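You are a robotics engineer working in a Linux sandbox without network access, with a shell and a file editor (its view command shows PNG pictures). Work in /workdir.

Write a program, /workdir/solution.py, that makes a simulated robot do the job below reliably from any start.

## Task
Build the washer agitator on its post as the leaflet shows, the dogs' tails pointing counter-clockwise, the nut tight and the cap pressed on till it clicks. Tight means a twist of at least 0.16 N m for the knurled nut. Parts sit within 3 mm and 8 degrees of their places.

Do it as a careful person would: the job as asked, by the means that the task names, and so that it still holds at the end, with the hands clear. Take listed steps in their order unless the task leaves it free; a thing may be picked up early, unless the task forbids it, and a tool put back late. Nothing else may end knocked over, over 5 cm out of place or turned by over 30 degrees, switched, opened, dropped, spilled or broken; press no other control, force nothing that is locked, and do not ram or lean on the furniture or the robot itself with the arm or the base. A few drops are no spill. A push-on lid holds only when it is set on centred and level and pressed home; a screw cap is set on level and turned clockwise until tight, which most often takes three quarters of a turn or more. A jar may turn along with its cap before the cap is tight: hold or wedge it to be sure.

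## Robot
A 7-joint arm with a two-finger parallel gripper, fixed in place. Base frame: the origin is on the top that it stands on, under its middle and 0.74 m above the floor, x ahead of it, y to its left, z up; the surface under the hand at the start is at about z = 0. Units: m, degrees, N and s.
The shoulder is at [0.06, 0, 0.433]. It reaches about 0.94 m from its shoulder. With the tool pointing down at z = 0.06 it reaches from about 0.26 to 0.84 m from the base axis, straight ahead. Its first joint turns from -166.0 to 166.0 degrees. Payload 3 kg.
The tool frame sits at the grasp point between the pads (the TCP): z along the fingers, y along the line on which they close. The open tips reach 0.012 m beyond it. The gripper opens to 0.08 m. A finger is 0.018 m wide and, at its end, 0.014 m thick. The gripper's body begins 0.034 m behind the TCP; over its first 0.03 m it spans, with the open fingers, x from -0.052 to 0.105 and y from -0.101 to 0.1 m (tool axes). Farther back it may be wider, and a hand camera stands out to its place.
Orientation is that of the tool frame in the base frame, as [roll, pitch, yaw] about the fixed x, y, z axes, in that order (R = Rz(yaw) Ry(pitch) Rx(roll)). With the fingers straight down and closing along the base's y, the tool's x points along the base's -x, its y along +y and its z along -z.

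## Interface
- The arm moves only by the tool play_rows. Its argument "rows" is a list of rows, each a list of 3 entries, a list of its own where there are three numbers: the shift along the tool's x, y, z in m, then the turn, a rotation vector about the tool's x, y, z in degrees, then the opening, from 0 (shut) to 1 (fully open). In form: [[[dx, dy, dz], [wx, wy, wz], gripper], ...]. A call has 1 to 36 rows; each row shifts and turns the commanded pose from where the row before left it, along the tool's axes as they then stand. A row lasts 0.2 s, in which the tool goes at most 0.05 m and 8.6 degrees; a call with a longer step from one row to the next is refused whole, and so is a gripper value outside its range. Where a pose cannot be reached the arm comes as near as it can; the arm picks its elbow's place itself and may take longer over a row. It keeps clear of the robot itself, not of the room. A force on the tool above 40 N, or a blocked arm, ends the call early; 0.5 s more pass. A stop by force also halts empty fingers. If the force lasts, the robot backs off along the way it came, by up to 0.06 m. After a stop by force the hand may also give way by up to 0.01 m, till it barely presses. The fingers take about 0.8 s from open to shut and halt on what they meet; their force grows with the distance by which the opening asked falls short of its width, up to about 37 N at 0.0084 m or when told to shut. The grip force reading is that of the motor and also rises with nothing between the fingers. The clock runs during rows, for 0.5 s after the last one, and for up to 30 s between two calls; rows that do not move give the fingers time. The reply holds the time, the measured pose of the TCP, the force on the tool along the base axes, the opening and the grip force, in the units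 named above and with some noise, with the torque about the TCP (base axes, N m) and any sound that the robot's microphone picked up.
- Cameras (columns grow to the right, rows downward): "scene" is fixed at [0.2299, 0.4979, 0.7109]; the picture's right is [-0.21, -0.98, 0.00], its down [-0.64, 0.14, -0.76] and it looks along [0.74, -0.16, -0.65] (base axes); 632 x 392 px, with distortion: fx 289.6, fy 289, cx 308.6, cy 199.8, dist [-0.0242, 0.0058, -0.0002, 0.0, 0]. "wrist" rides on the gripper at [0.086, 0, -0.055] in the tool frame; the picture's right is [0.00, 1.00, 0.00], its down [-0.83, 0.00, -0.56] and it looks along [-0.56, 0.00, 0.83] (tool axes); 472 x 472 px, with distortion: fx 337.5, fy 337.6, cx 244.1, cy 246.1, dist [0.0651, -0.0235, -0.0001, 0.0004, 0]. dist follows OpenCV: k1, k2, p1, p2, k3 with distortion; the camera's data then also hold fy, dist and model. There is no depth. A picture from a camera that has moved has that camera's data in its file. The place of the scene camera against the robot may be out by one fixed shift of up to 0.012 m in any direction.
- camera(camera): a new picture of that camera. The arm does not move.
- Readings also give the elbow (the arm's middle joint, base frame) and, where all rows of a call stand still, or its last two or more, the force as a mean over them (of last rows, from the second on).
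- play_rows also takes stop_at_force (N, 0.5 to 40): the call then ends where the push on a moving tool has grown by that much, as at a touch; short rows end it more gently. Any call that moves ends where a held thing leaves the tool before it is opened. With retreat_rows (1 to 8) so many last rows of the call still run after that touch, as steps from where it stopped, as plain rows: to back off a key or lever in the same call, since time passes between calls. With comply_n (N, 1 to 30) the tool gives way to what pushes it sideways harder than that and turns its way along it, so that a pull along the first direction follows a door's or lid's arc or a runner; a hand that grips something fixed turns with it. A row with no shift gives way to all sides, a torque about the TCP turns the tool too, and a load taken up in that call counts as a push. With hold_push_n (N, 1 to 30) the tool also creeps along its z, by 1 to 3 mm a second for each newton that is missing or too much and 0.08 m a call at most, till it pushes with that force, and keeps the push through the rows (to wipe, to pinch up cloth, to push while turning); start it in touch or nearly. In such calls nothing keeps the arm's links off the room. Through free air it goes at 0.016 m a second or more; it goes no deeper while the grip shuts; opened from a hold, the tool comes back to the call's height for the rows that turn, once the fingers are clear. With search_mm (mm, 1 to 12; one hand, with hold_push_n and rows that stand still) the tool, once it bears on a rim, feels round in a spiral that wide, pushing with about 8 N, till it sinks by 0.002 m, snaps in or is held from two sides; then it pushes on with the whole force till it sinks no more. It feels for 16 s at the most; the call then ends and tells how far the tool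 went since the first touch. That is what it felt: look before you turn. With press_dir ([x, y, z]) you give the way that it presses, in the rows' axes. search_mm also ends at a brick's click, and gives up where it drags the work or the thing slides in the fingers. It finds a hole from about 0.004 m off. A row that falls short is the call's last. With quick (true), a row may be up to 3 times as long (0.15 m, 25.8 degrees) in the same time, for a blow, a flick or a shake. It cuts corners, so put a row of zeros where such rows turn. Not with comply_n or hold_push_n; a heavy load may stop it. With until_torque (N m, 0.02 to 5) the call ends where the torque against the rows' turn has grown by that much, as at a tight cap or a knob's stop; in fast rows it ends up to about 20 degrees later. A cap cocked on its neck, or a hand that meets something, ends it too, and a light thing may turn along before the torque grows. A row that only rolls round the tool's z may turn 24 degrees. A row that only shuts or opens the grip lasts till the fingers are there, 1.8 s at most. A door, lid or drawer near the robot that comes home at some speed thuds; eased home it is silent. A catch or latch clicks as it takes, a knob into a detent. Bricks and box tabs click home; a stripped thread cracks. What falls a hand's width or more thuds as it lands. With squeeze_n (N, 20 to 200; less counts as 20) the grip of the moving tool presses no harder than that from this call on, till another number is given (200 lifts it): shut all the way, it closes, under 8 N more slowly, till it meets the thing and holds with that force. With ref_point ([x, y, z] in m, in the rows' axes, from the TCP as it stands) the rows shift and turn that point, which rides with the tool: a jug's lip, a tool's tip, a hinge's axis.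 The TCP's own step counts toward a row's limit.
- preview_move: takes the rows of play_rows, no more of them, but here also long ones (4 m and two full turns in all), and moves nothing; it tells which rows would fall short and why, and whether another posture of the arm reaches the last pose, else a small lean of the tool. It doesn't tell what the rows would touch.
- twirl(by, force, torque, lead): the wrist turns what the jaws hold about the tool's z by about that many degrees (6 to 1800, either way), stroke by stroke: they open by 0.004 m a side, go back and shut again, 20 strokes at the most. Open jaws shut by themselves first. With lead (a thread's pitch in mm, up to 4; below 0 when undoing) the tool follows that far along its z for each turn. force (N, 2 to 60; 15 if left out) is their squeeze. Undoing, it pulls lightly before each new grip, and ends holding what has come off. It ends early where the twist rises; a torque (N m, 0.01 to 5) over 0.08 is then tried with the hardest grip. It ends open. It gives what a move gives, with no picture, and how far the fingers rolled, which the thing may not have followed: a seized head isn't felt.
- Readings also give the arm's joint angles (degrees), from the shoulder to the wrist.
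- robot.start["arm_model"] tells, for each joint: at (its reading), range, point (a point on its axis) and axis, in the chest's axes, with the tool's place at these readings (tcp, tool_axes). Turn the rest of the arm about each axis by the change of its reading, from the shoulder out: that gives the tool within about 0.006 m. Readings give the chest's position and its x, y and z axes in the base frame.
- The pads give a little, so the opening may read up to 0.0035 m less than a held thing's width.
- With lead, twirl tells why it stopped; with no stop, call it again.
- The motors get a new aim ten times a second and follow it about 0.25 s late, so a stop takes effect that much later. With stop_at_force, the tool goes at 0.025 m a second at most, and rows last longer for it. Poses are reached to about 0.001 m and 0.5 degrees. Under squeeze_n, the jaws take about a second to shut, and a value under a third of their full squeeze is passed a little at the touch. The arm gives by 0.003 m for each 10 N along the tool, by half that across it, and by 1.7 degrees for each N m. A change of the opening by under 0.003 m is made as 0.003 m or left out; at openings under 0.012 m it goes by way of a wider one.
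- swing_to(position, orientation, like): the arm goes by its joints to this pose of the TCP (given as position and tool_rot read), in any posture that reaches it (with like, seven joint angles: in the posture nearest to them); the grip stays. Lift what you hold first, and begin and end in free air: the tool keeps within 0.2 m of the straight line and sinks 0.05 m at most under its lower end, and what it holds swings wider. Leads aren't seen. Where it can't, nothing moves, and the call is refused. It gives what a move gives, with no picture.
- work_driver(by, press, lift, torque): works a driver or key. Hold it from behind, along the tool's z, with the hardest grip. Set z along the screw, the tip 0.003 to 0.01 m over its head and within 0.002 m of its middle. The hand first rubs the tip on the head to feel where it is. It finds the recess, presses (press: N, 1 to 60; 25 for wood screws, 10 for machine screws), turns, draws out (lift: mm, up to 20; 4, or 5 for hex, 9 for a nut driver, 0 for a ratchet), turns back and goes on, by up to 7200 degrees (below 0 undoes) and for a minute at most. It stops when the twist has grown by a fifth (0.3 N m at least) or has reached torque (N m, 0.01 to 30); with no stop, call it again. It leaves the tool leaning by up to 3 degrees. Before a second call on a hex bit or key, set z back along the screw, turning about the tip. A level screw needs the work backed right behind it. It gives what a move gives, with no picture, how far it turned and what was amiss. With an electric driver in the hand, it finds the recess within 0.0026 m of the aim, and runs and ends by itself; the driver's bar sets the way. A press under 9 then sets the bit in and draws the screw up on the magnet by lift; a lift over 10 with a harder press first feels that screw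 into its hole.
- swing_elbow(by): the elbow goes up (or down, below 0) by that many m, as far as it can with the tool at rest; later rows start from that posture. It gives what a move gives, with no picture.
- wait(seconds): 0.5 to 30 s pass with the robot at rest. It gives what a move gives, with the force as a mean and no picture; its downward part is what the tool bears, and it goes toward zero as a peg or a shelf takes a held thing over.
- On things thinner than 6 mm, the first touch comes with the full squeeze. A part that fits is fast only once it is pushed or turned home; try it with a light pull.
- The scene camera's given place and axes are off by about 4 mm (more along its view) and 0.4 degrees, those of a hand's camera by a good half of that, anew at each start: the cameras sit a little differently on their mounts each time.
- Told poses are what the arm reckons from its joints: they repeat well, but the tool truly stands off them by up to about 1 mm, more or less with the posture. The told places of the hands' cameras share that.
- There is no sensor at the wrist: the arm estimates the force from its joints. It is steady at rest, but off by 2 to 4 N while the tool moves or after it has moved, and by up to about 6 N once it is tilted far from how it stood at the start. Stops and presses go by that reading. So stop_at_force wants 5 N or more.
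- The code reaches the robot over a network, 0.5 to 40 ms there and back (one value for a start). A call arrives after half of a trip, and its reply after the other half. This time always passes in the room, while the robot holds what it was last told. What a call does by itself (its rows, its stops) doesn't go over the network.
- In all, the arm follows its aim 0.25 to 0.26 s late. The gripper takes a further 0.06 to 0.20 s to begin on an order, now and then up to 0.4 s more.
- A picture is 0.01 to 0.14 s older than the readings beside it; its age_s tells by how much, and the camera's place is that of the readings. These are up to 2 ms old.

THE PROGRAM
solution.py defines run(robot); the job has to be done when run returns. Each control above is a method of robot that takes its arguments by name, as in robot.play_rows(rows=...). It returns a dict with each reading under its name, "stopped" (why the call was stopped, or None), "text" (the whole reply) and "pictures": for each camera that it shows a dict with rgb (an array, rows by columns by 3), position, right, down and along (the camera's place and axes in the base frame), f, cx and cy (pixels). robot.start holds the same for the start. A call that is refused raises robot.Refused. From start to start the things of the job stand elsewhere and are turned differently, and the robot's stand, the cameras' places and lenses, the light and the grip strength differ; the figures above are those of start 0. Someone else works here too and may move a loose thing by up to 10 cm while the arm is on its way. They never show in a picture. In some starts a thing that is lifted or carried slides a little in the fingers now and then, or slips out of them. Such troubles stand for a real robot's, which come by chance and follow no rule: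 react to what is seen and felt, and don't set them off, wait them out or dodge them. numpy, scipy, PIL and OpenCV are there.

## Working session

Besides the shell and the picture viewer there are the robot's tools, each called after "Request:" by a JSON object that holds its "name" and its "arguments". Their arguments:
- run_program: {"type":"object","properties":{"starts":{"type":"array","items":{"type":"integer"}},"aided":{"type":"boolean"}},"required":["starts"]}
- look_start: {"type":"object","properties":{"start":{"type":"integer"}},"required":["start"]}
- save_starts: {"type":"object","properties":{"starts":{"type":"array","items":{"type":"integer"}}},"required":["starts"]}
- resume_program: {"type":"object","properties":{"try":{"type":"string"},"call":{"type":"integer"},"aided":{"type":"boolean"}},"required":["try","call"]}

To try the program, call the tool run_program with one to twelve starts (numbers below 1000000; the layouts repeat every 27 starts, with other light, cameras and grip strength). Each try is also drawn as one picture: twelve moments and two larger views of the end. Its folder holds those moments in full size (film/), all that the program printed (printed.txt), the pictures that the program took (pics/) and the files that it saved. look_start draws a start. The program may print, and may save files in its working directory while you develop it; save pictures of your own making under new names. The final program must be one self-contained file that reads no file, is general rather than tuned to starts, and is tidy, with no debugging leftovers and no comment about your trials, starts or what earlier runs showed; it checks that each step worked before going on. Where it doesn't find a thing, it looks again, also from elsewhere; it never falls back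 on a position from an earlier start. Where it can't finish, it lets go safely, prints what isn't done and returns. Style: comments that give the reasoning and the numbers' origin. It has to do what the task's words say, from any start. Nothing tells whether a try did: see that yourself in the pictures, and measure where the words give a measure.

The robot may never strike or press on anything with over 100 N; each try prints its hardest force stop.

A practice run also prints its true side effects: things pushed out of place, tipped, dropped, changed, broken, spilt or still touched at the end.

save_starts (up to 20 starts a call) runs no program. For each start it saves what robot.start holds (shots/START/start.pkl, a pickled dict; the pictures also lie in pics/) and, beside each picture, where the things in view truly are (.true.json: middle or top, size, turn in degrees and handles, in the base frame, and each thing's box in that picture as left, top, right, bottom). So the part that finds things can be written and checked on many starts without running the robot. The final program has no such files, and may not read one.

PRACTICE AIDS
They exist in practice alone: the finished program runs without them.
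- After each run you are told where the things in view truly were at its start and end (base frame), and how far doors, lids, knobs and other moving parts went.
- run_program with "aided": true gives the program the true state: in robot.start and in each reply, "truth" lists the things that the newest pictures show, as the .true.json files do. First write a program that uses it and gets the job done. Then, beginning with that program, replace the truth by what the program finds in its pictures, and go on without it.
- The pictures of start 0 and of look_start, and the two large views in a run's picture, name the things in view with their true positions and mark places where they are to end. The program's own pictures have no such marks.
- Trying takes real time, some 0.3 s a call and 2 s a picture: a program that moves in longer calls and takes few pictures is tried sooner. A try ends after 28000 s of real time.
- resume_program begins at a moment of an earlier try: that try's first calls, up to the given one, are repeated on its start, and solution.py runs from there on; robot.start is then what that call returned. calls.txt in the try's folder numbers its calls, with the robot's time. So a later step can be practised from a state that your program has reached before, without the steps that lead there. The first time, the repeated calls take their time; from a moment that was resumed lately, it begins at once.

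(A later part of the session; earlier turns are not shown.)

```bash
cd /workdir; cat src/c_picture.py src/d_fit.py
```

```text
# ---------------------------------------------------------------------------------------------
# Pictures, and the coarse search for things on the table
# ---------------------------------------------------------------------------------------------

class Picture:
    """One picture with its lens and its camera's pose (x right, y down, z along the view)."""

    def __init__(self, data, mount=None, told_mount=None, opening=None):
        self.rgb = np.asarray(data["rgb"], np.float32)
        self.focal = np.array([data["f"], data.get("fy", data["f"])], float)
        self.middle = np.array([data["cx"], data["cy"]], float)
        self.dist = np.array(data.get("dist", np.zeros(5)), float)
        axes = turn(turn_vector(np.column_stack([data["right"], data["down"], data["along"]])))
        self.camera = Pose(np.array(data["position"], float), axes)
        self.usable = np.ones(self.rgb.shape[:2], np.float32)
        self.tool = None
        if mount is not None:
            # The camera's told pose has more digits than the tool's, so the tool's comes from it.
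            self.tool = self.camera * told_mount.inverse()
            self.camera = self.tool * mount
            self.hide_fingers(opening)

    def project(self, points, camera=None):
        """Pixels of points in the base frame. What is behind or far beside the view lands outside."""
        camera = camera or self.camera
        seen = (points - camera.p) @ camera.R
        depth = np.maximum(seen[..., 2], 1e-6)
        x, y = np.clip(seen[..., 0] / depth, -1.5, 1.5), np.clip(seen[..., 1] / depth, -1.5, 1.5)
        k1, k2, p1, p2, k3 = self.dist
        r2 = x * x + y * y
        scale = 1 + r2 * (k1 + r2 * (k2 + r2 * k3))
        u = x * scale + 2 * p1 * x * y + p2 * (r2 + 2 * x * x)
        v = y * scale + p1 * (r2 + 2 * y * y) + 2 * p2 * x * y
        return np.stack([u, v], axis=-1) * self.focal + self.middle

    def sample(self, image, points):
        """The values of a picture-sized image at a 2-D array of points; 0 outside the picture."""
        pixels = self.project(points).astype(np.float32)
        return cv2.remap(image, pixels[..., 0], pixels[..., 1], cv2.INTER_LINEAR)

    def hide(self, corners, margin=2):
        """Marks the outline of a convex body as unusable."""
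        hull = cv2.convexHull(np.round(self.project(corners)).astype(np.int32))
        cv2.fillConvexPoly(self.usable, hull, 0)
        cv2.polylines(self.usable, [hull], True, 0, 2 * margin + 1)

    def hide_fingers(self, opening):
        for side in (-1, 1):
            for block in FINGER_BLOCKS:
                corners = [(x, side * (opening / 2 + y), z)
                           for half, inner, outer, z in block for x in (-half, half) for y in (inner, outer)]
                self.hide(self.tool(corners))

    @cached_property
    def gradients(self):
        """The change per pixel, rightward and downward, of the colours on a nearly logarithmic scale."""
        image = 1.7 * np.log(cv2.GaussianBlur(self.rgb, (0, 0), 0.7) + 25)
        return [cv2.Scharr(image, -1, *axis, scale=1 / 32) for axis in ((1, 0), (0, 1))]

    @cached_property
    def classes(self):
        """Soft masks by colour. They use log ratios against the table's own colour, so that neither
        shade nor the camera's warm or cool cast changes them much."""
        red, green, blue = cv2.split(np.log(cv2.GaussianBlur(self.rgb, (0, 0), 0.7) + 8))
        greenness, warmth, light = green - (red + blue) / 2, red - blue, (red + green + blue) / 3
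        # The table's greenness is about 0.13; grey, white and blue parts stay under 0.05.
        likely = (greenness > 0.07) & (greenness < 0.25) & (warmth > -0.05) & (warmth < 0.5) & (light > 3.5)
        if likely.sum() < 500:
            likely[:] = True
        greener, warmer, lighter = (value - np.median(value[likely]) for value in (greenness, warmth, light))
        is_green = ramp(greenness, 0.035, 0.075)
        is_blue = ramp(-warmer, 0.15, 0.3) * ramp(blue - green, -0.08, 0.0)
        is_yellow = ramp(warmer, 0.15, 0.35) * ramp(greenness, 0.08, 0.14) * ramp(lighter, -0.6, -0.3)
        # The cream keeper is nearly as green as the table, but lighter by 0.35 or more.
        is_cream = ramp(lighter / 0.45 - greener / 0.10, 0.9, 1.2) * ramp(lighter, 0.15, 0.3)
        is_table = is_green * (1 - is_blue) * (1 - is_yellow) * (1 - is_cream)
        other = (1 - is_table) * (1 - is_blue)
        black = ramp(-lighter, 0.9, 1.4)
        classes = {
            "table": is_table * (1 - black), "blue": is_blue, "yellow": is_yellow,
            "white": other * ramp(lighter, 0.0, 0.25),
            "dark": np.maximum(other * ramp(-lighter, -0.25, 0.0), black * (1 - is_blue)),
        }
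        classes["not blue"] = 1 - is_blue
        classes["not white"] = 1 - classes["white"]
        classes["not table"] = 1 - classes["table"]
        return classes


# A finger as two blocks, each given by two sections (half width in x, inner and outer y from the
# pad's face, z), in the tool frame: the padded tip, and the shank that slants out to the body.
FINGER_BLOCKS = (((0.0095, 0.0, 0.015, 0.0125), (0.0095, 0.0, 0.015, -0.010)),
                 ((0.0095, 0.006, 0.017, -0.006), (0.011, 0.010, 0.028, -0.034)))


def table_grid(middle, half, cell):
    steps = np.arange(-round(half / cell), round(half / cell) + 1) * cell
    return np.dstack([*np.meshgrid(middle[0] + steps, middle[1] + steps), np.zeros((len(steps),) * 2)])


def score_map(pictures, looks, middle, half):
    """How much each place in a square on the table looks like a round thing, as a mean over the
    pictures that show it. `looks` lists rings about the thing's axis (colour class, inner radius,
    outer radius, height, weight); the score is the product of their shares, each to its weight."""
    reach = max(outer for _, _, outer, _, _ in looks)
    cell = max(0.002, reach / 20)
    places, border = table_grid(middle, half + reach, cell), slice(round(reach / cell), -round(reach / cell))
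    total, weight = np.zeros(places.shape[:2]), np.zeros(places.shape[:2])
    for picture in pictures:
        score, shown = 1.0, 1.0
        for name, inner, outer, height, power in looks:
            size = np.arange(-np.ceil(outer / cell), np.ceil(outer / cell) + 1) * cell
            radius = np.hypot(*np.meshgrid(size, size))
            kernel = ((radius >= inner) & (radius <= outer)).astype(np.float32)
            layers = picture.sample(np.dstack([picture.usable, picture.usable * picture.classes[name]]), places + UP * height)
            usable, matching = cv2.split(cv2.filter2D(layers, -1, kernel / kernel.sum(), borderType=cv2.BORDER_CONSTANT))
            score = score * np.clip(matching / np.maximum(usable, 1e-3), 0, 1) ** power
            shown = shown * ramp(usable, 0.5, 0.9)
        # Near and steep views count most.
        offset = picture.camera.p - places
        quality = shown * (offset[..., 2] / np.sum(offset ** 2, axis=-1)) ** 2
        total += quality * score
        weight += quality
    return places[border, border], (total / (weight + 0.05))[border, border]


def best_places(places, score, count, apart):
    """Up to `count` (score, place) peaks that lie at least `apart` from each other."""
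    score, peaks = score.copy(), []
    for _ in range(count):
        best = np.unravel_index(np.argmax(score), score.shape)
        distance = np.linalg.norm(places - places[best], axis=-1)
        top = (distance < apart / 2) * np.maximum(score - 0.8 * score[best], 0)
        if top.sum() <= 0:
            break
        peaks.append((float(score[best]), np.tensordot(top, places, 2) / top.sum()))
        score[distance < apart] = 0
    return peaks


# ---------------------------------------------------------------------------------------------
# Exact poses: a model's edges are laid on the edges in the picture
# ---------------------------------------------------------------------------------------------

@dataclass
class Edges:
    """Points on a body's edges with the way that each edge runs. A point with a `facing` is the
    foot of a wall and shows only from that side. One that runs no way lies on a smooth face and
    shows where the view grazes it."""
    points: np.ndarray
    along: np.ndarray
    facing: np.ndarray

    def __add__(self, other):
        return Edges(*(np.vstack(pair) for pair in zip(vars(self).values(), vars(other).values())))

    def __getitem__(self, which):
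        return Edges(self.points[which], self.along[which], self.facing[which])

    def placed(self, pose):
        return Edges(pose(self.points), self.along @ pose.R.T, self.facing @ pose.R.T)

    def fourfold(self):
        return sum((self.placed(Pose.upright([0, 0, 0], k * 90 * DEG)) for k in (1, 2, 3)), self)


def circle(radius, z, count, foot=0, span=(0, 360), middle=(0, 0)):
    """A level circle or arc. foot is 1 at the foot of an outer wall, -1 at that of a bore."""
    angles = (span[0] + (np.arange(count) + 0.5) / count * (span[1] - span[0])) * DEG
    return Edges(level(angles) * radius + [*middle, z], level(angles + 90 * DEG), level(angles) * foot)


def lines(corners, z, count):
    """The straight edges through these corners (counter-clockwise), `count` points on each."""
    corners = np.array([[x, y, z] for x, y in corners])
    share = 0.1 + 0.8 * (np.arange(count)[:, None] + 0.5) / count
    points = np.vstack([a + share * (b - a) for a, b in zip(corners, corners[1:])])
    along = np.repeat(np.diff(corners, axis=0), count, axis=0)
    along /= np.linalg.norm(along, axis=1)[:, None]
    return Edges(points, along, np.zeros_like(points))


def wall(radius, low, high):
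    """The smooth side of a cylinder."""
    return smooth_face([(radius, z, 0.0) for z in np.linspace(low, high, 4)])


def rounding(radius, z, across, up, span):
    """The smooth face that an ellipse with these half axes sweeps; span is that of its normal's slope."""
    slopes = np.arange(*span, 4) * DEG
    size = np.hypot(across * np.cos(slopes), up * np.sin(slopes))
    return smooth_face(list(zip(radius + across ** 2 * np.cos(slopes) / size, z + up ** 2 * np.sin(slopes) / size, slopes)))


def smooth_face(profile):
    """Points all round the z axis, from a profile's (radius, z, slope of the normal)."""
    out = level(np.arange(72) * 5 * DEG)
    points = np.vstack([out * radius + UP * z for radius, z, _ in profile])
    return Edges(points, np.zeros_like(points), np.vstack([out * np.cos(slope) + UP * np.sin(slope) for _, _, slope in profile]))


def in_sight(picture, pose, edges, blockers):
    """The edge points that the camera can see. Blockers are upright cylinders (pose, radius, from z, to z)."""
    points = pose(edges.points)
    to_camera = picture.camera.p - points
    to_camera /= np.linalg.norm(to_camera, axis=1)[:, None]
    smooth, toward = ~edges.along.any(axis=1), np.sum(edges.facing @ pose.R.T * to_camera, axis=1)
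    shown = np.where(smooth, np.abs(toward) < 0.04, ~edges.facing.any(axis=1) | (toward > 0.1))
    shown &= picture.sample(picture.usable, points[None])[0] > 0.99
    for frame, radius, low, high in blockers:
        start, way = frame.inverse()(points), to_camera @ frame.R
        enter, leave = (np.maximum((z - start[:, 2]) / np.maximum(way[:, 2], 1e-3), 0.0) for z in (low, high))
        nearest = -np.sum(start[:, :2] * way[:, :2], axis=1) / np.maximum(np.sum(way[:, :2] ** 2, axis=1), 1e-9)
        miss = np.linalg.norm(start[:, :2] + np.clip(nearest, enter, leave)[:, None] * way[:, :2], axis=1)
        shown &= (miss > radius) | (leave < 0.001)
    along = np.where(smooth[:, None], np.cross(edges.facing, to_camera @ pose.R), edges.along)
    return Edges(edges.points, along, edges.facing)[shown]


def pixels_and_normals(picture, pose, edges, camera=None):
    pixels = picture.project(pose(edges.points), camera)
    way = picture.project(pose(edges.points + 1e-4 * edges.along), camera) - pixels
    way /= np.maximum(np.linalg.norm(way, axis=1), 1e-9)[:, None]
    return pixels, np.column_stack([way[:, 1], -way[:, 0]])


def contrast_across(picture, pixels, normals):
    """How fast the colour changes along the normals, for a 2-D array of pixels."""
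    pixels = pixels.astype(np.float32)
    right, down = (cv2.remap(image, pixels[..., 0], pixels[..., 1], cv2.INTER_CUBIC) for image in picture.gradients)
    return np.linalg.norm(right * normals[..., :1] + down * normals[..., 1:], axis=-1)


def nearest_edges(picture, pixels, normals, reach):
    """For each pixel, the offset along its normal to the best edge within `reach` pixels, and a weight."""
    offsets = np.arange(-reach - 0.5, reach + 0.6, 0.5)
    contrast = contrast_across(picture, pixels[:, None] + offsets[None, :, None] * normals[:, None], normals[:, None])
    before, here, after = contrast[:, :-2], contrast[:, 1:-1], contrast[:, 2:]
    merit = ((here >= before) & (here > after)) * np.sqrt(here) * np.exp(-0.5 * (offsets[1:-1] / (0.7 * reach)) ** 2)
    rows, best = np.arange(len(pixels)), np.argmax(merit, axis=1)
    before, here, after = before[rows, best], here[rows, best], after[rows, best]
    fine = 0.25 * (before - after) / np.minimum(before - 2 * here + after, -1e-6)
    return offsets[1:-1][best] + np.clip(fine, -0.5, 0.5), (merit[rows, best] > 0) * ramp(here, *EDGE_CONTRAST)


# Colour change per pixel at which an edge begins to count and counts fully; grain stays below it.
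EDGE_CONTRAST = (0.06, 0.22)


def fit_edges(pictures, edges, blockers, poses_for, sigmas, start=None, reaches=(3, 2, 2)):
    """Finds the numbers x for which poses_for(x), a (camera, body) pose for each picture, lays the
    edges best. x is expected within `sigmas` of zero. Gives x and the share of edges that match."""
    sigmas = np.asarray(sigmas, float)
    x = np.zeros(len(sigmas)) if start is None else start
    for reach in reaches:
        found = []
        for picture, (camera, pose) in zip(pictures, poses_for(x)):
            shown = in_sight(picture, pose, edges, blockers(pose))
            if len(shown.points) < 8:
                return x, 0.0
            pixels, normals = pixels_and_normals(picture, pose, shown, camera)
            offsets, weights = nearest_edges(picture, pixels, normals, reach)
            found.append((shown.points, pixels + offsets[:, None] * normals, normals, weights))
        weights = np.concatenate([item[3] for item in found])

        def misses(values):
            return np.concatenate([np.sum((picture.project(pose(points), camera) - targets) * normals, axis=1)
                                   for picture, (camera, pose), (points, targets, normals, _)
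                                   in zip(pictures, poses_for(values), found)])

        for _ in range(4):
            miss = misses(x)
            slopes = np.column_stack([(misses(x + step) - miss) / 1e-2 for step in np.diag(sigmas) * 1e-2])
            trust = weights / (1 + (miss / (0.25 * reach)) ** 2) ** 2
            x = x - sigmas * np.linalg.solve(slopes.T @ (slopes * trust[:, None]) + np.eye(len(x)),
                                             slopes.T @ (trust * miss) + x / sigmas)
    return x, float(np.mean((np.abs(misses(x)) < 1.0) * ramp(weights, 0, 0.3)))


def locate(picture, kind, guess, ranges, others=(), frame=None):
    """The pose of a thing near a guess, and the share of its edges that match there. `ranges` says
    how far the guess may be off: three shifts along, and three turns about, the axes of `frame`
    (the guess itself if none is given). `others` are things that may hide it."""
    frame, ranges = frame or guess, np.asarray(ranges, float)
    inside = frame.inverse() * guess
    hidden_by = [blocker for thing in others for blocker in thing.kind.blockers(thing.pose)]

    def pose_at(x):
        return frame * Pose(x[:3], turn(x[3:])) * inside

    def blockers(pose):
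        return hidden_by + kind.blockers(pose)

    # First a grid, in steps that move the edges by about 1.5 pixels, or coarser if that is too many.
    shown = in_sight(picture, guess, kind.edges, hidden_by if ranges[5] > 0.5 else blockers(guess))
    if len(shown.points) < 8:
        return guess, 0.0
    shown = shown[::1 + len(shown.points) // 90].placed(inside)
    pixel = np.linalg.norm(picture.camera.p - guess.p) / picture.focal[0]
    steps = 1.5 * pixel * np.array([1, 1, 1, 3 / kind.radius, 3 / kind.radius, 1.5 / kind.radius])
    while np.prod(2 * (ranges // steps) + 1) > 15000:
        steps *= 1.1
    grid = np.array(list(itertools.product(*(np.arange(-count, count + 1) * step for count, step in zip(ranges // steps, steps)))))
    axes, places = frame.R @ turn(grid[:, 3:]), frame(grid[:, :3])
    pixels, ahead = (picture.project(points @ axes.transpose(0, 2, 1) + places[:, None])
                     for points in (shown.points, shown.points + 1e-4 * shown.along))
    normals = (ahead - pixels)[..., ::-1] * [1, -1]
    normals /= np.maximum(np.linalg.norm(normals, axis=-1, keepdims=True), 1e-9)
    scores = np.mean(np.tanh(contrast_across(picture, pixels, normals) / 0.3), axis=1)
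    start = grid[np.argmax(scores - 0.02 * np.sum((grid / ranges) ** 2, axis=1))]
    x, match = fit_edges([picture], kind.edges, blockers, lambda x: [(picture.camera, pose_at(x))], ranges / 2, start)
    return pose_at(x), match
```

```bash
cd /workdir; cat src/e_parts.py src/f_bench.py
```

```text
# ---------------------------------------------------------------------------------------------
# The parts. Their sizes were measured from pictures taken from several sides, good to about
# 0.3 mm. A part's frame lies at its foot, on its bore.
# ---------------------------------------------------------------------------------------------

@dataclass(eq=False)
class Kind:
    name: str
    edges: Edges
    solids: tuple  # upright cylinders that make up its bulk: (radius, from z, to z[, x, y])
    looks: tuple  # for score_map
    period: float = 0.0  # the turn after which it looks the same; 0 if it is round
    width: float = 0.0  # between the pads
    finger_floor: float = 0.0  # the fingers must stay above this height over its foot
    seat: float = 0.0  # the height of its foot over the table when it is in its place
    entry: float = 0.0  # the height of its foot at which it meets something that fits closely
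    tilts: tuple = ()  # the hand's tilts (degrees) with which it can be brought to its place, best first

    @cached_property
    def radius(self):
        return max(radius + np.linalg.norm(middle) for radius, _, _, *middle in self.solids)

    @cached_property
    def height(self):
        return max(solid[2] for solid in self.solids)

    def cylinders(self, pose):
        return [(pose * Pose.upright([*(middle or (0, 0)), 0]), radius, low, high) for radius, low, high, *middle in self.solids]

    def blockers(self, pose):
        """The solids, made a little slimmer and lower so that they don't hide their own edges."""
        return [(frame, radius - 0.0004, low, high - 0.0002) for frame, radius, low, high in self.cylinders(pose)]


@dataclass(eq=False)
class Thing:
    kind: Kind
    pose: Pose

    def cloud(self):
        return np.vstack([frame(cylinder_points(*size)) for frame, *size in self.kind.cylinders(self.pose)])


POST_TIP = 0.142
PIN = np.array([0.028, 0.0, 0.004])  # the foot of a tall pin in the cam's frame; there are four, a quarter turn apart

BASE = Kind(
    "base", period=90 * DEG,
    edges=lines([(0.085, -0.085), (0.085, 0.085)], 0.004, 18).fourfold() + circle(0.076, 0.009, 48) + circle(0.049, 0.050, 48),
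    solids=((0.076, 0, 0.009), (0.049, 0, 0.050), (0.012, 0.050, 0.059), (0.007, 0.059, 0.087), (0.005, 0.087, POST_TIP)),
    looks=(("white", 0.0, 0.045, 0.050, 1), ("not table", 0.065, 0.082, 0.004, 2), ("table", 0.125, 0.150, 0.0, 2)))

# The first three go far down the post. The hand's body is 0.034 m behind the TCP and 0.019 m thick
# to either side, so it passes the 0.005 m post only when tilted by 40 degrees or more.
RING = Kind(
    "bearing ring", width=0.054, seat=0.050, entry=0.059, tilts=(44,),
    edges=circle(0.027, 0.010, 48) + circle(0.0126, 0.010, 24) + circle(0.027, 0, 32, foot=1) + circle(0.0124, 0, 24, foot=-1),
    solids=((0.027, 0, 0.010),),
    looks=(("dark", 0.014, 0.025, 0.010, 3), ("table", 0.034, 0.043, 0.005, 1)))

CAM = Kind(
    "ratchet cam", period=90 * DEG, width=0.023, finger_floor=0.017, seat=0.060, entry=0.087, tilts=(44,),
    edges=circle(0.040, 0.004, 48) + circle(0.0115, 0.034, 24)
    + (lines([(0.0063, -0.0063), (0.0063, 0.0063)], 0.034, 4)  # the square bore
       + lines([(0.0263, 0.0067), (0.0338, 0.0067), (0.030, 0.020), (0.0263, 0.0067)], 0.004, 4)  # a white arrow
       + circle(0.0024, 0.018, 6, middle=PIN[:2])).fourfold(),
    solids=((0.040, 0, 0.004), (0.0115, 0.004, 0.034), *((0.0024, 0.004, 0.018, *0.028 * level(k * 90 * DEG)[:2]) for k in range(4))),
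    looks=(("blue", 0.012, 0.027, 0.004, 1), ("blue", 0.032, 0.038, 0.004, 2), ("not blue", 0.045, 0.053, 0.004, 2),
           ("table", 0.047, 0.057, 0.0, 0.5)))

# A dog's tail points along its y axis and its teeth face its x axis. On the pin at the cam's +x,
# turned like the cam, its tail lies over the white arrow and points counter-clockwise. It is gripped
# end to end, since no finger fits between it and the hub.
DOG = Kind(
    "ratchet dog", period=360 * DEG, width=0.027, seat=0.064, entry=0.078, tilts=(35, 22, 10),
    edges=circle(0.0028, 0.012, 16) + circle(0.0064, 0.012, 14, span=(170, 360))
    + lines([(0.0064, 0), (0.0064, 0.0085)], 0.012, 5) + lines([(0.0042, 0.0206), (0.0006, 0.0206)], 0.012, 2)
    + lines([(0.0060, 0.0113), (0.0068, 0.0138)], 0.012, 1) + lines([(0.0053, 0.0146), (0.0058, 0.0174)], 0.012, 1)
    + lines([(0.0006, 0.0206), (-0.0029, 0.0088), (-0.0061, 0.0020)], 0.012, 7),
    solids=((0.0064, 0, 0.012), (0.0045, 0, 0.012, 0.0018, 0.009), (0.003, 0, 0.012, 0.0025, 0.017)),
    looks=(("yellow", 0.0, 0.006, 0.010, 1), ("table", 0.020, 0.028, 0.005, 1.5)))
DOG_MIDDLE = np.array([0.001, 0.0071, 0.0])  # halfway between its ends

KEEPER = Kind(
    "dog keeper", width=0.036, finger_floor=0.003, seat=0.078, entry=0.094, tilts=(44,),
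    edges=circle(0.039, 0.003, 48) + circle(0.018, 0.015, 28) + circle(0.0119, 0.015, 28),
    solids=((0.039, 0, 0.003), (0.018, 0.003, 0.015)),
    looks=(("white", 0.021, 0.036, 0.003, 2), ("not white", 0.0, 0.008, 0.015, 1), ("table", 0.044, 0.054, 0.0, 1)))

AUGER = Kind(
    "spiral auger", width=0.054, finger_floor=0.060, seat=0.050, entry=0.069, tilts=(35, 20, 48, 0),
    edges=circle(0.0051, 0.0755, 24) + circle(0.0212, 0.082, 24) + circle(0.0238, 0.0811, 24)
    + circle(0.0267, 0.0758, 24, foot=1) + circle(0.0454, 0.051, 40),
    solids=((0.060, 0, 0.030), (0.046, 0.030, 0.050), (0.027, 0.050, 0.075)),
    looks=(("white", 0.008, 0.042, 0.065, 2), ("not table", 0.0, 0.045, 0.060, 2), ("table", 0.072, 0.085, 0.035, 1)))

# The nut ends 6 mm deep in the auger's recess, so it is gripped by its upper half; it is turned
# about the tool's z, so the hand must be upright.
NUT = Kind(
    "knurled nut", width=0.027, finger_floor=0.008, seat=0.127, entry=POST_TIP, tilts=(0,),
    edges=circle(0.0135, 0.020, 32) + circle(0.0066, 0.020, 20) + circle(0.0039, 0.020, 14) + circle(0.0135, 0, 24, foot=1),
    solids=((0.0135, 0, 0.020),),
    looks=(("dark", 0.007, 0.012, 0.016, 2), ("table", 0.022, 0.030, 0.010, 2)))

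CAP = Kind(
    "cap", width=0.055, finger_floor=0.004, seat=0.126, entry=0.132, tilts=(0, 20, 35, 48),
    edges=circle(0.0275, 0, 48, foot=1) + wall(0.0275, 0.004, 0.018)
    + rounding(0.0237, 0.0222, 0.0038, 0.0038, (2, 52)) + rounding(0, 0.0269, 0.0236, 0.0064, (62, 86)),
    solids=((0.0275, 0, 0.0235), (0.015, 0.0235, 0.031)),
    looks=(("blue", 0.0, 0.025, 0.025, 2), ("not blue", 0.035, 0.042, 0.016, 2), ("table", 0.042, 0.052, 0.010, 0.5)))

STEPS = (RING, CAM, DOG, DOG, DOG, DOG, KEEPER, AUGER, NUT, CAP)  # the leaflet's order


# ---------------------------------------------------------------------------------------------
# The bench: where the base, the leaflet and the parts are
# ---------------------------------------------------------------------------------------------

TINY = 1e-5  # a range for what is not to be fitted
GOOD_MATCH = 0.35  # a right pose matches over half of the edges in sight, a wrong one a quarter at most
HEADINGS = np.arange(0, 360, 15) * DEG


def table_map(pictures, name, places):
    """For places on the table, the largest share of a colour class in any picture."""
    return np.max([picture.sample(picture.usable * picture.classes[name], places) for picture in pictures], axis=0)


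class Bench:
    """What has been seen on the table. The arm's Room is kept in step with it."""

    def __init__(self, arm):
        self.arm = arm
        self.base = None
        self.loose = []  # parts that lie on the table
        self.stack = []  # parts that are in their places
        self.survey_pictures = []
        self.leaflet = None  # the middle of its foot, with x pointing toward the wall
        self.let_downs = []  # (kind, place) where a closer look did not show what the survey had

    def put(self, thing, pose=None):
        thing.pose = pose or thing.pose
        self.arm.room.clouds[thing] = thing.cloud()

    def forget(self, thing):
        self.arm.room.clouds.pop(thing, None)
        if thing in self.loose:
            self.loose.remove(thing)

    def go(self, poses, costs=None):
        """Goes to the best of these poses."""
        arm = self.arm
        costs = np.zeros(len(poses)) if costs is None else costs
        approach = arm.choose([Approach([pose], cost) for pose, cost in zip(poses, costs)], FULL_OPENING)
        if approach is None:
            raise Trouble("the arm has no clear pose to look from")
        arm.travel(approach)
        return approach

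    def look_at(self, place, distance, headings=HEADINGS[::2], tilts=(34, 20, 5, 55), target=None):
        """A picture with the place in its middle. At a tilt of 34 degrees the camera looks straight down.
        Views in which something stands in front of the target are avoided."""
        poses, costs, others = [], [], self.arm.room.points([target])
        for heading, tilt in itertools.product(headings, tilts):
            camera = Pose(np.zeros(3), hand_axes(heading, tilt * DEG)) * self.arm.mount
            eye = place - distance * camera.R[:, 2]
            poses.append(Pose(eye - camera.p, hand_axes(heading, tilt * DEG)))
            hidden = target and ramp(-distance_to_line(others, eye, place), -target.kind.radius - 0.01, 0)
            costs.append(abs(tilts[0] - tilt) / 30 + 5 * (hidden or 0))
        self.go(poses, costs)
        return self.arm.look()

    def look_around(self, place):
        """Six pictures from high over a place. Only the last joint turns, so the arm stays off the wall."""
        arm = self.arm
        toward_robot = arm.kinematics.azimuth(place) + np.pi
        hub = self.go([Pose(place * [1, 1, 0] + UP * 0.40, hand_axes(toward_robot, 0))])
        arm.hub = (hub.poses[0], hub.joints)
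        pictures = []
        for roll in np.linspace(105, -195, 6) * DEG:
            arm.swing(Pose(hub.poses[0].p, hand_axes(toward_robot - roll, 0)), np.append(hub.joints[:6], roll))
            pictures.append(arm.look())
        return pictures

    def survey(self):
        self.find_base()
        self.find_leaflet()
        self.find_parts()
        self.calibrate()
        self.find_parts()

    def survey_again(self, kind):
        """New pictures of the table; from more places if they don't show a part of this kind."""
        self.survey_pictures = self.look_around(self.base.pose.p)
        self.find_parts()
        for side in (180, 135, 225, 90, 270):
            if any(thing.kind is kind for thing in self.loose):
                return
            with suppress(Trouble):  # a place that can't be looked at is left out
                place = self.base.pose.p + 0.28 * level(self.leaflet.yaw + side * DEG)
                self.survey_pictures.append(self.look_at(place, 0.36))
                self.find_parts()

    def find_base(self):
        arm, start = self.arm, self.arm.robot.start["pictures"]
        pictures = [Picture(start["scene"]), Picture(start["wrist"], arm.mount, arm.told_mount, arm.opening)]
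        tried = []
        for _ in range(4):
            places, score = score_map(pictures, BASE.looks, (0.3, 0), 0.75)
            reach = np.linalg.norm(places - arm.kinematics.shoulder * [1, 1, 0], axis=-1)
            score *= (reach > 0.25) & (reach < 0.7) & (places[..., 0] > 0)
            for place in tried:
                score *= np.linalg.norm(places - place, axis=-1) > 0.08
            peaks = [place for value, place in best_places(places, score, 1, 0.1) if value > 0.1]
            tried.append(peaks[0] if peaks else arm.pose.p * [1, 1, 0])
            self.survey_pictures = self.look_around(tried[-1])
            pictures += self.survey_pictures
            for _, place in best_places(*score_map(self.survey_pictures, BASE.looks, tried[-1], 0.1), 1, 0.1):
                pose, match = max((locate(picture, BASE, Pose.upright(place), (0.012, 0.012, 0.002, TINY, TINY, 46 * DEG))
                                   for picture in self.survey_pictures[::2]), key=lambda found: found[1])
                if match > 0.4:
                    self.base = Thing(BASE, pose.at_height(0))
                    self.put(self.base)
                    return
        raise Trouble("the base was not found")

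    def find_leaflet(self):
        """The leaflet's foot is a straight border, 0.42 m long, between the table and white paper. It
        stands about square to the base's plate and faces it; it leans back toward the wall."""
        base, room, cell = self.base.pose, self.arm.room, 0.005
        best = (0.0, None, None)
        for side, skew in itertools.product(range(4), np.arange(-15, 16, 3) * DEG):
            frame = Pose.upright(base.p, base.yaw + side * 90 * DEG + skew)
            places = frame(table_grid((0.45, 0), 0.45, cell))
            white, table = (table_map(self.survey_pictures, name, places) for name in ("white", "table"))
            paper, front = (cv2.blur(image, (5, round(0.42 / cell))) for image in (white * (1 - table), table))
            score = np.roll(paper, -3, axis=1) * np.roll(front, 3, axis=1)
            score[:, :round(0.12 / cell)] = 0  # the base's own plate
            top = np.unravel_index(np.argmax(score), score.shape)
            if score[top] > best[0]:
                best = (score[top], Pose(places[top], frame.R), level(base.yaw + side * 90 * DEG))
        score, foot, away = best
        if score < 0.25:
            raise Trouble("the leaflet was not found")
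        room.clouds["leaflet"] = foot(sheet_points((-0.005, -0.225, 0), (0.193, 0, 0.270), (0, 0.45, 0), 0.012))
        # The strip along the wall holds other things, such as a box of detergent.
        room.walls = [(foot.p + 0.27 * away, -away, np.inf), (foot.p + 0.09 * away, -away, 0.2)]
        room.floor, self.leaflet = 0.0, foot

    def find_parts(self):
        """The best places in the survey's pictures for the parts that are not yet in their places."""
        kin, base = self.arm.kinematics, self.base.pose
        for thing in list(self.loose):
            self.forget(thing)
        candidates, wanted = [], list(STEPS[len(self.stack):])
        for kind in dict.fromkeys(wanted):
            places, score = score_map(self.survey_pictures, kind.looks, base.p, 0.58)
            score *= np.linalg.norm(places - kin.shoulder * [1, 1, 0], axis=-1) < 0.95
            score *= np.abs(base.inverse()(places)[..., :2]).max(axis=-1) > 0.06
            behind, beside, _ = np.moveaxis(self.leaflet.inverse()(places), -1, 0)
            score *= behind < np.where(np.abs(beside) < 0.22, 0.0, 0.08)  # the leaflet has pictures of the parts
            for other, place in self.let_downs:
                score *= 1 - 0.5 * (other is kind) * (np.linalg.norm(places - place, axis=-1) < 0.02)
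            candidates += [(value, kind, place) for value, place in best_places(places, score, wanted.count(kind) + 2, 0.03)]
        for value, kind, place in sorted(candidates, key=lambda candidate: -candidate[0]):
            taken = any(level_distance(place, thing.pose.p) < 0.6 * (kind.radius + thing.kind.radius) for thing in self.loose)
            if value > 0.1 and kind in wanted and not taken:
                wanted.remove(kind)
                self.loose.append(Thing(kind, Pose.upright(place)))
                self.put(self.loose[-1])

    def measure(self, thing, picture):
        """Finds a thing that lies on the table near where it was last seen; tells whether it is there."""
        kind = thing.kind
        for _, place in best_places(*score_map([picture], kind.looks, thing.pose.p, 0.025), 1, 0.03):
            frame = Pose.upright(place + UP * self.base.pose.p[2])
            guess = frame.shifted(-0.7 * DOG_MIDDLE) if kind is DOG else frame  # a dog's colour centres short of its middle
            others = [other for other in (self.base, *self.stack, *self.loose) if other is not thing and other.kind.height > 0.05]
            pose, match = locate(picture, kind, guess, (0.007, 0.007, TINY, TINY, TINY, kind.period / 2 + TINY), others, frame)
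            if match > GOOD_MATCH:
                self.put(thing, pose)
                return True
        return False

    def inspect(self, part):
        """Looks at a loose part from above, and measures it and its neighbours."""
        picture = self.look_at(part.pose.p + UP * part.kind.height / 2, 0.26, target=part)
        if not self.measure(part, picture):
            self.let_downs.append((part.kind, part.pose.p))
            raise Trouble(f"the {part.kind.name} is not where it was")
        for thing in self.loose:
            if thing is not part and level_distance(thing.pose.p, part.pose.p) < 0.13:
                self.measure(thing, picture)

    def free_spots(self, part):
        """Places on the table with room round them, at an easy distance for the arm; the best first."""
        cell, kin = 0.01, self.arm.kinematics
        places = table_grid(self.base.pose.p, 0.45, cell)
        bare = table_map(self.survey_pictures, "table", places) > 0.6
        to_edge = cv2.distanceTransform(bare.astype(np.uint8), cv2.DIST_L2, 5) * cell
        to_others = cKDTree(self.arm.room.points([part])[:, :2]).query(places[..., :2])[0]
        reach = np.linalg.norm(places - kin.shoulder * [1, 1, 0], axis=-1)
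        score = (1 + np.minimum(to_others, 0.13) - 0.3 * np.maximum(np.abs(reach - 0.56) - 0.1, 0)
                 - 0.03 * np.linalg.norm(places - part.pose.p, axis=-1))
        score *= (to_edge > part.kind.radius + 0.02) & (to_others > part.kind.radius + 0.03)
        spots = []
        while len(spots) < 4 and score.max() > 0:
            spots.append(places[np.unravel_index(np.argmax(score), score.shape)] + UP * self.base.pose.p[2])
            score *= np.linalg.norm(places - spots[-1], axis=-1) > 0.07
        return spots

    def calibrate(self):
        """The camera sits a few millimetres off its told place. The base, whose sizes are known, is seen
        from near and far and from several sides; that fixes both the camera's place and the base's."""
        arm, base = self.arm, self.base.pose
        azimuth = arm.kinematics.azimuth(base.p)
        pictures = list(self.survey_pictures)
        for side, tilt in ((-90, 44), (180, 44), (180, 0), (90, 44)):
            headings = azimuth + (side + np.array([0, -20, 20])) * DEG
            pictures.append(self.look_at(base.p + UP * 0.05, 0.23, headings, (tilt,)))

        def poses_for(x):
            mount = arm.mount * Pose(x[:3], turn(x[3:6]))
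            return [(picture.tool * mount, Pose.upright(base.p + x[6:9], base.yaw + x[9])) for picture in pictures]

        sigmas = [0.003, 0.003, 0.005] + [0.4 * DEG] * 3 + [0.005, 0.005, 0.001, 2 * DEG]
        x, match = fit_edges(pictures, BASE.edges, BASE.blockers, poses_for, sigmas, reaches=(12, 8, 5, 3, 2, 2))
        if match < 0.45:
            raise Trouble("the base's outline does not fit its pictures")
        for picture, (camera, _) in zip(pictures, poses_for(x)):
            picture.camera = camera
        self.put(self.base, poses_for(x)[0][1])
        arm.mount = arm.mount * Pose(x[:3], turn(x[3:6]))
```

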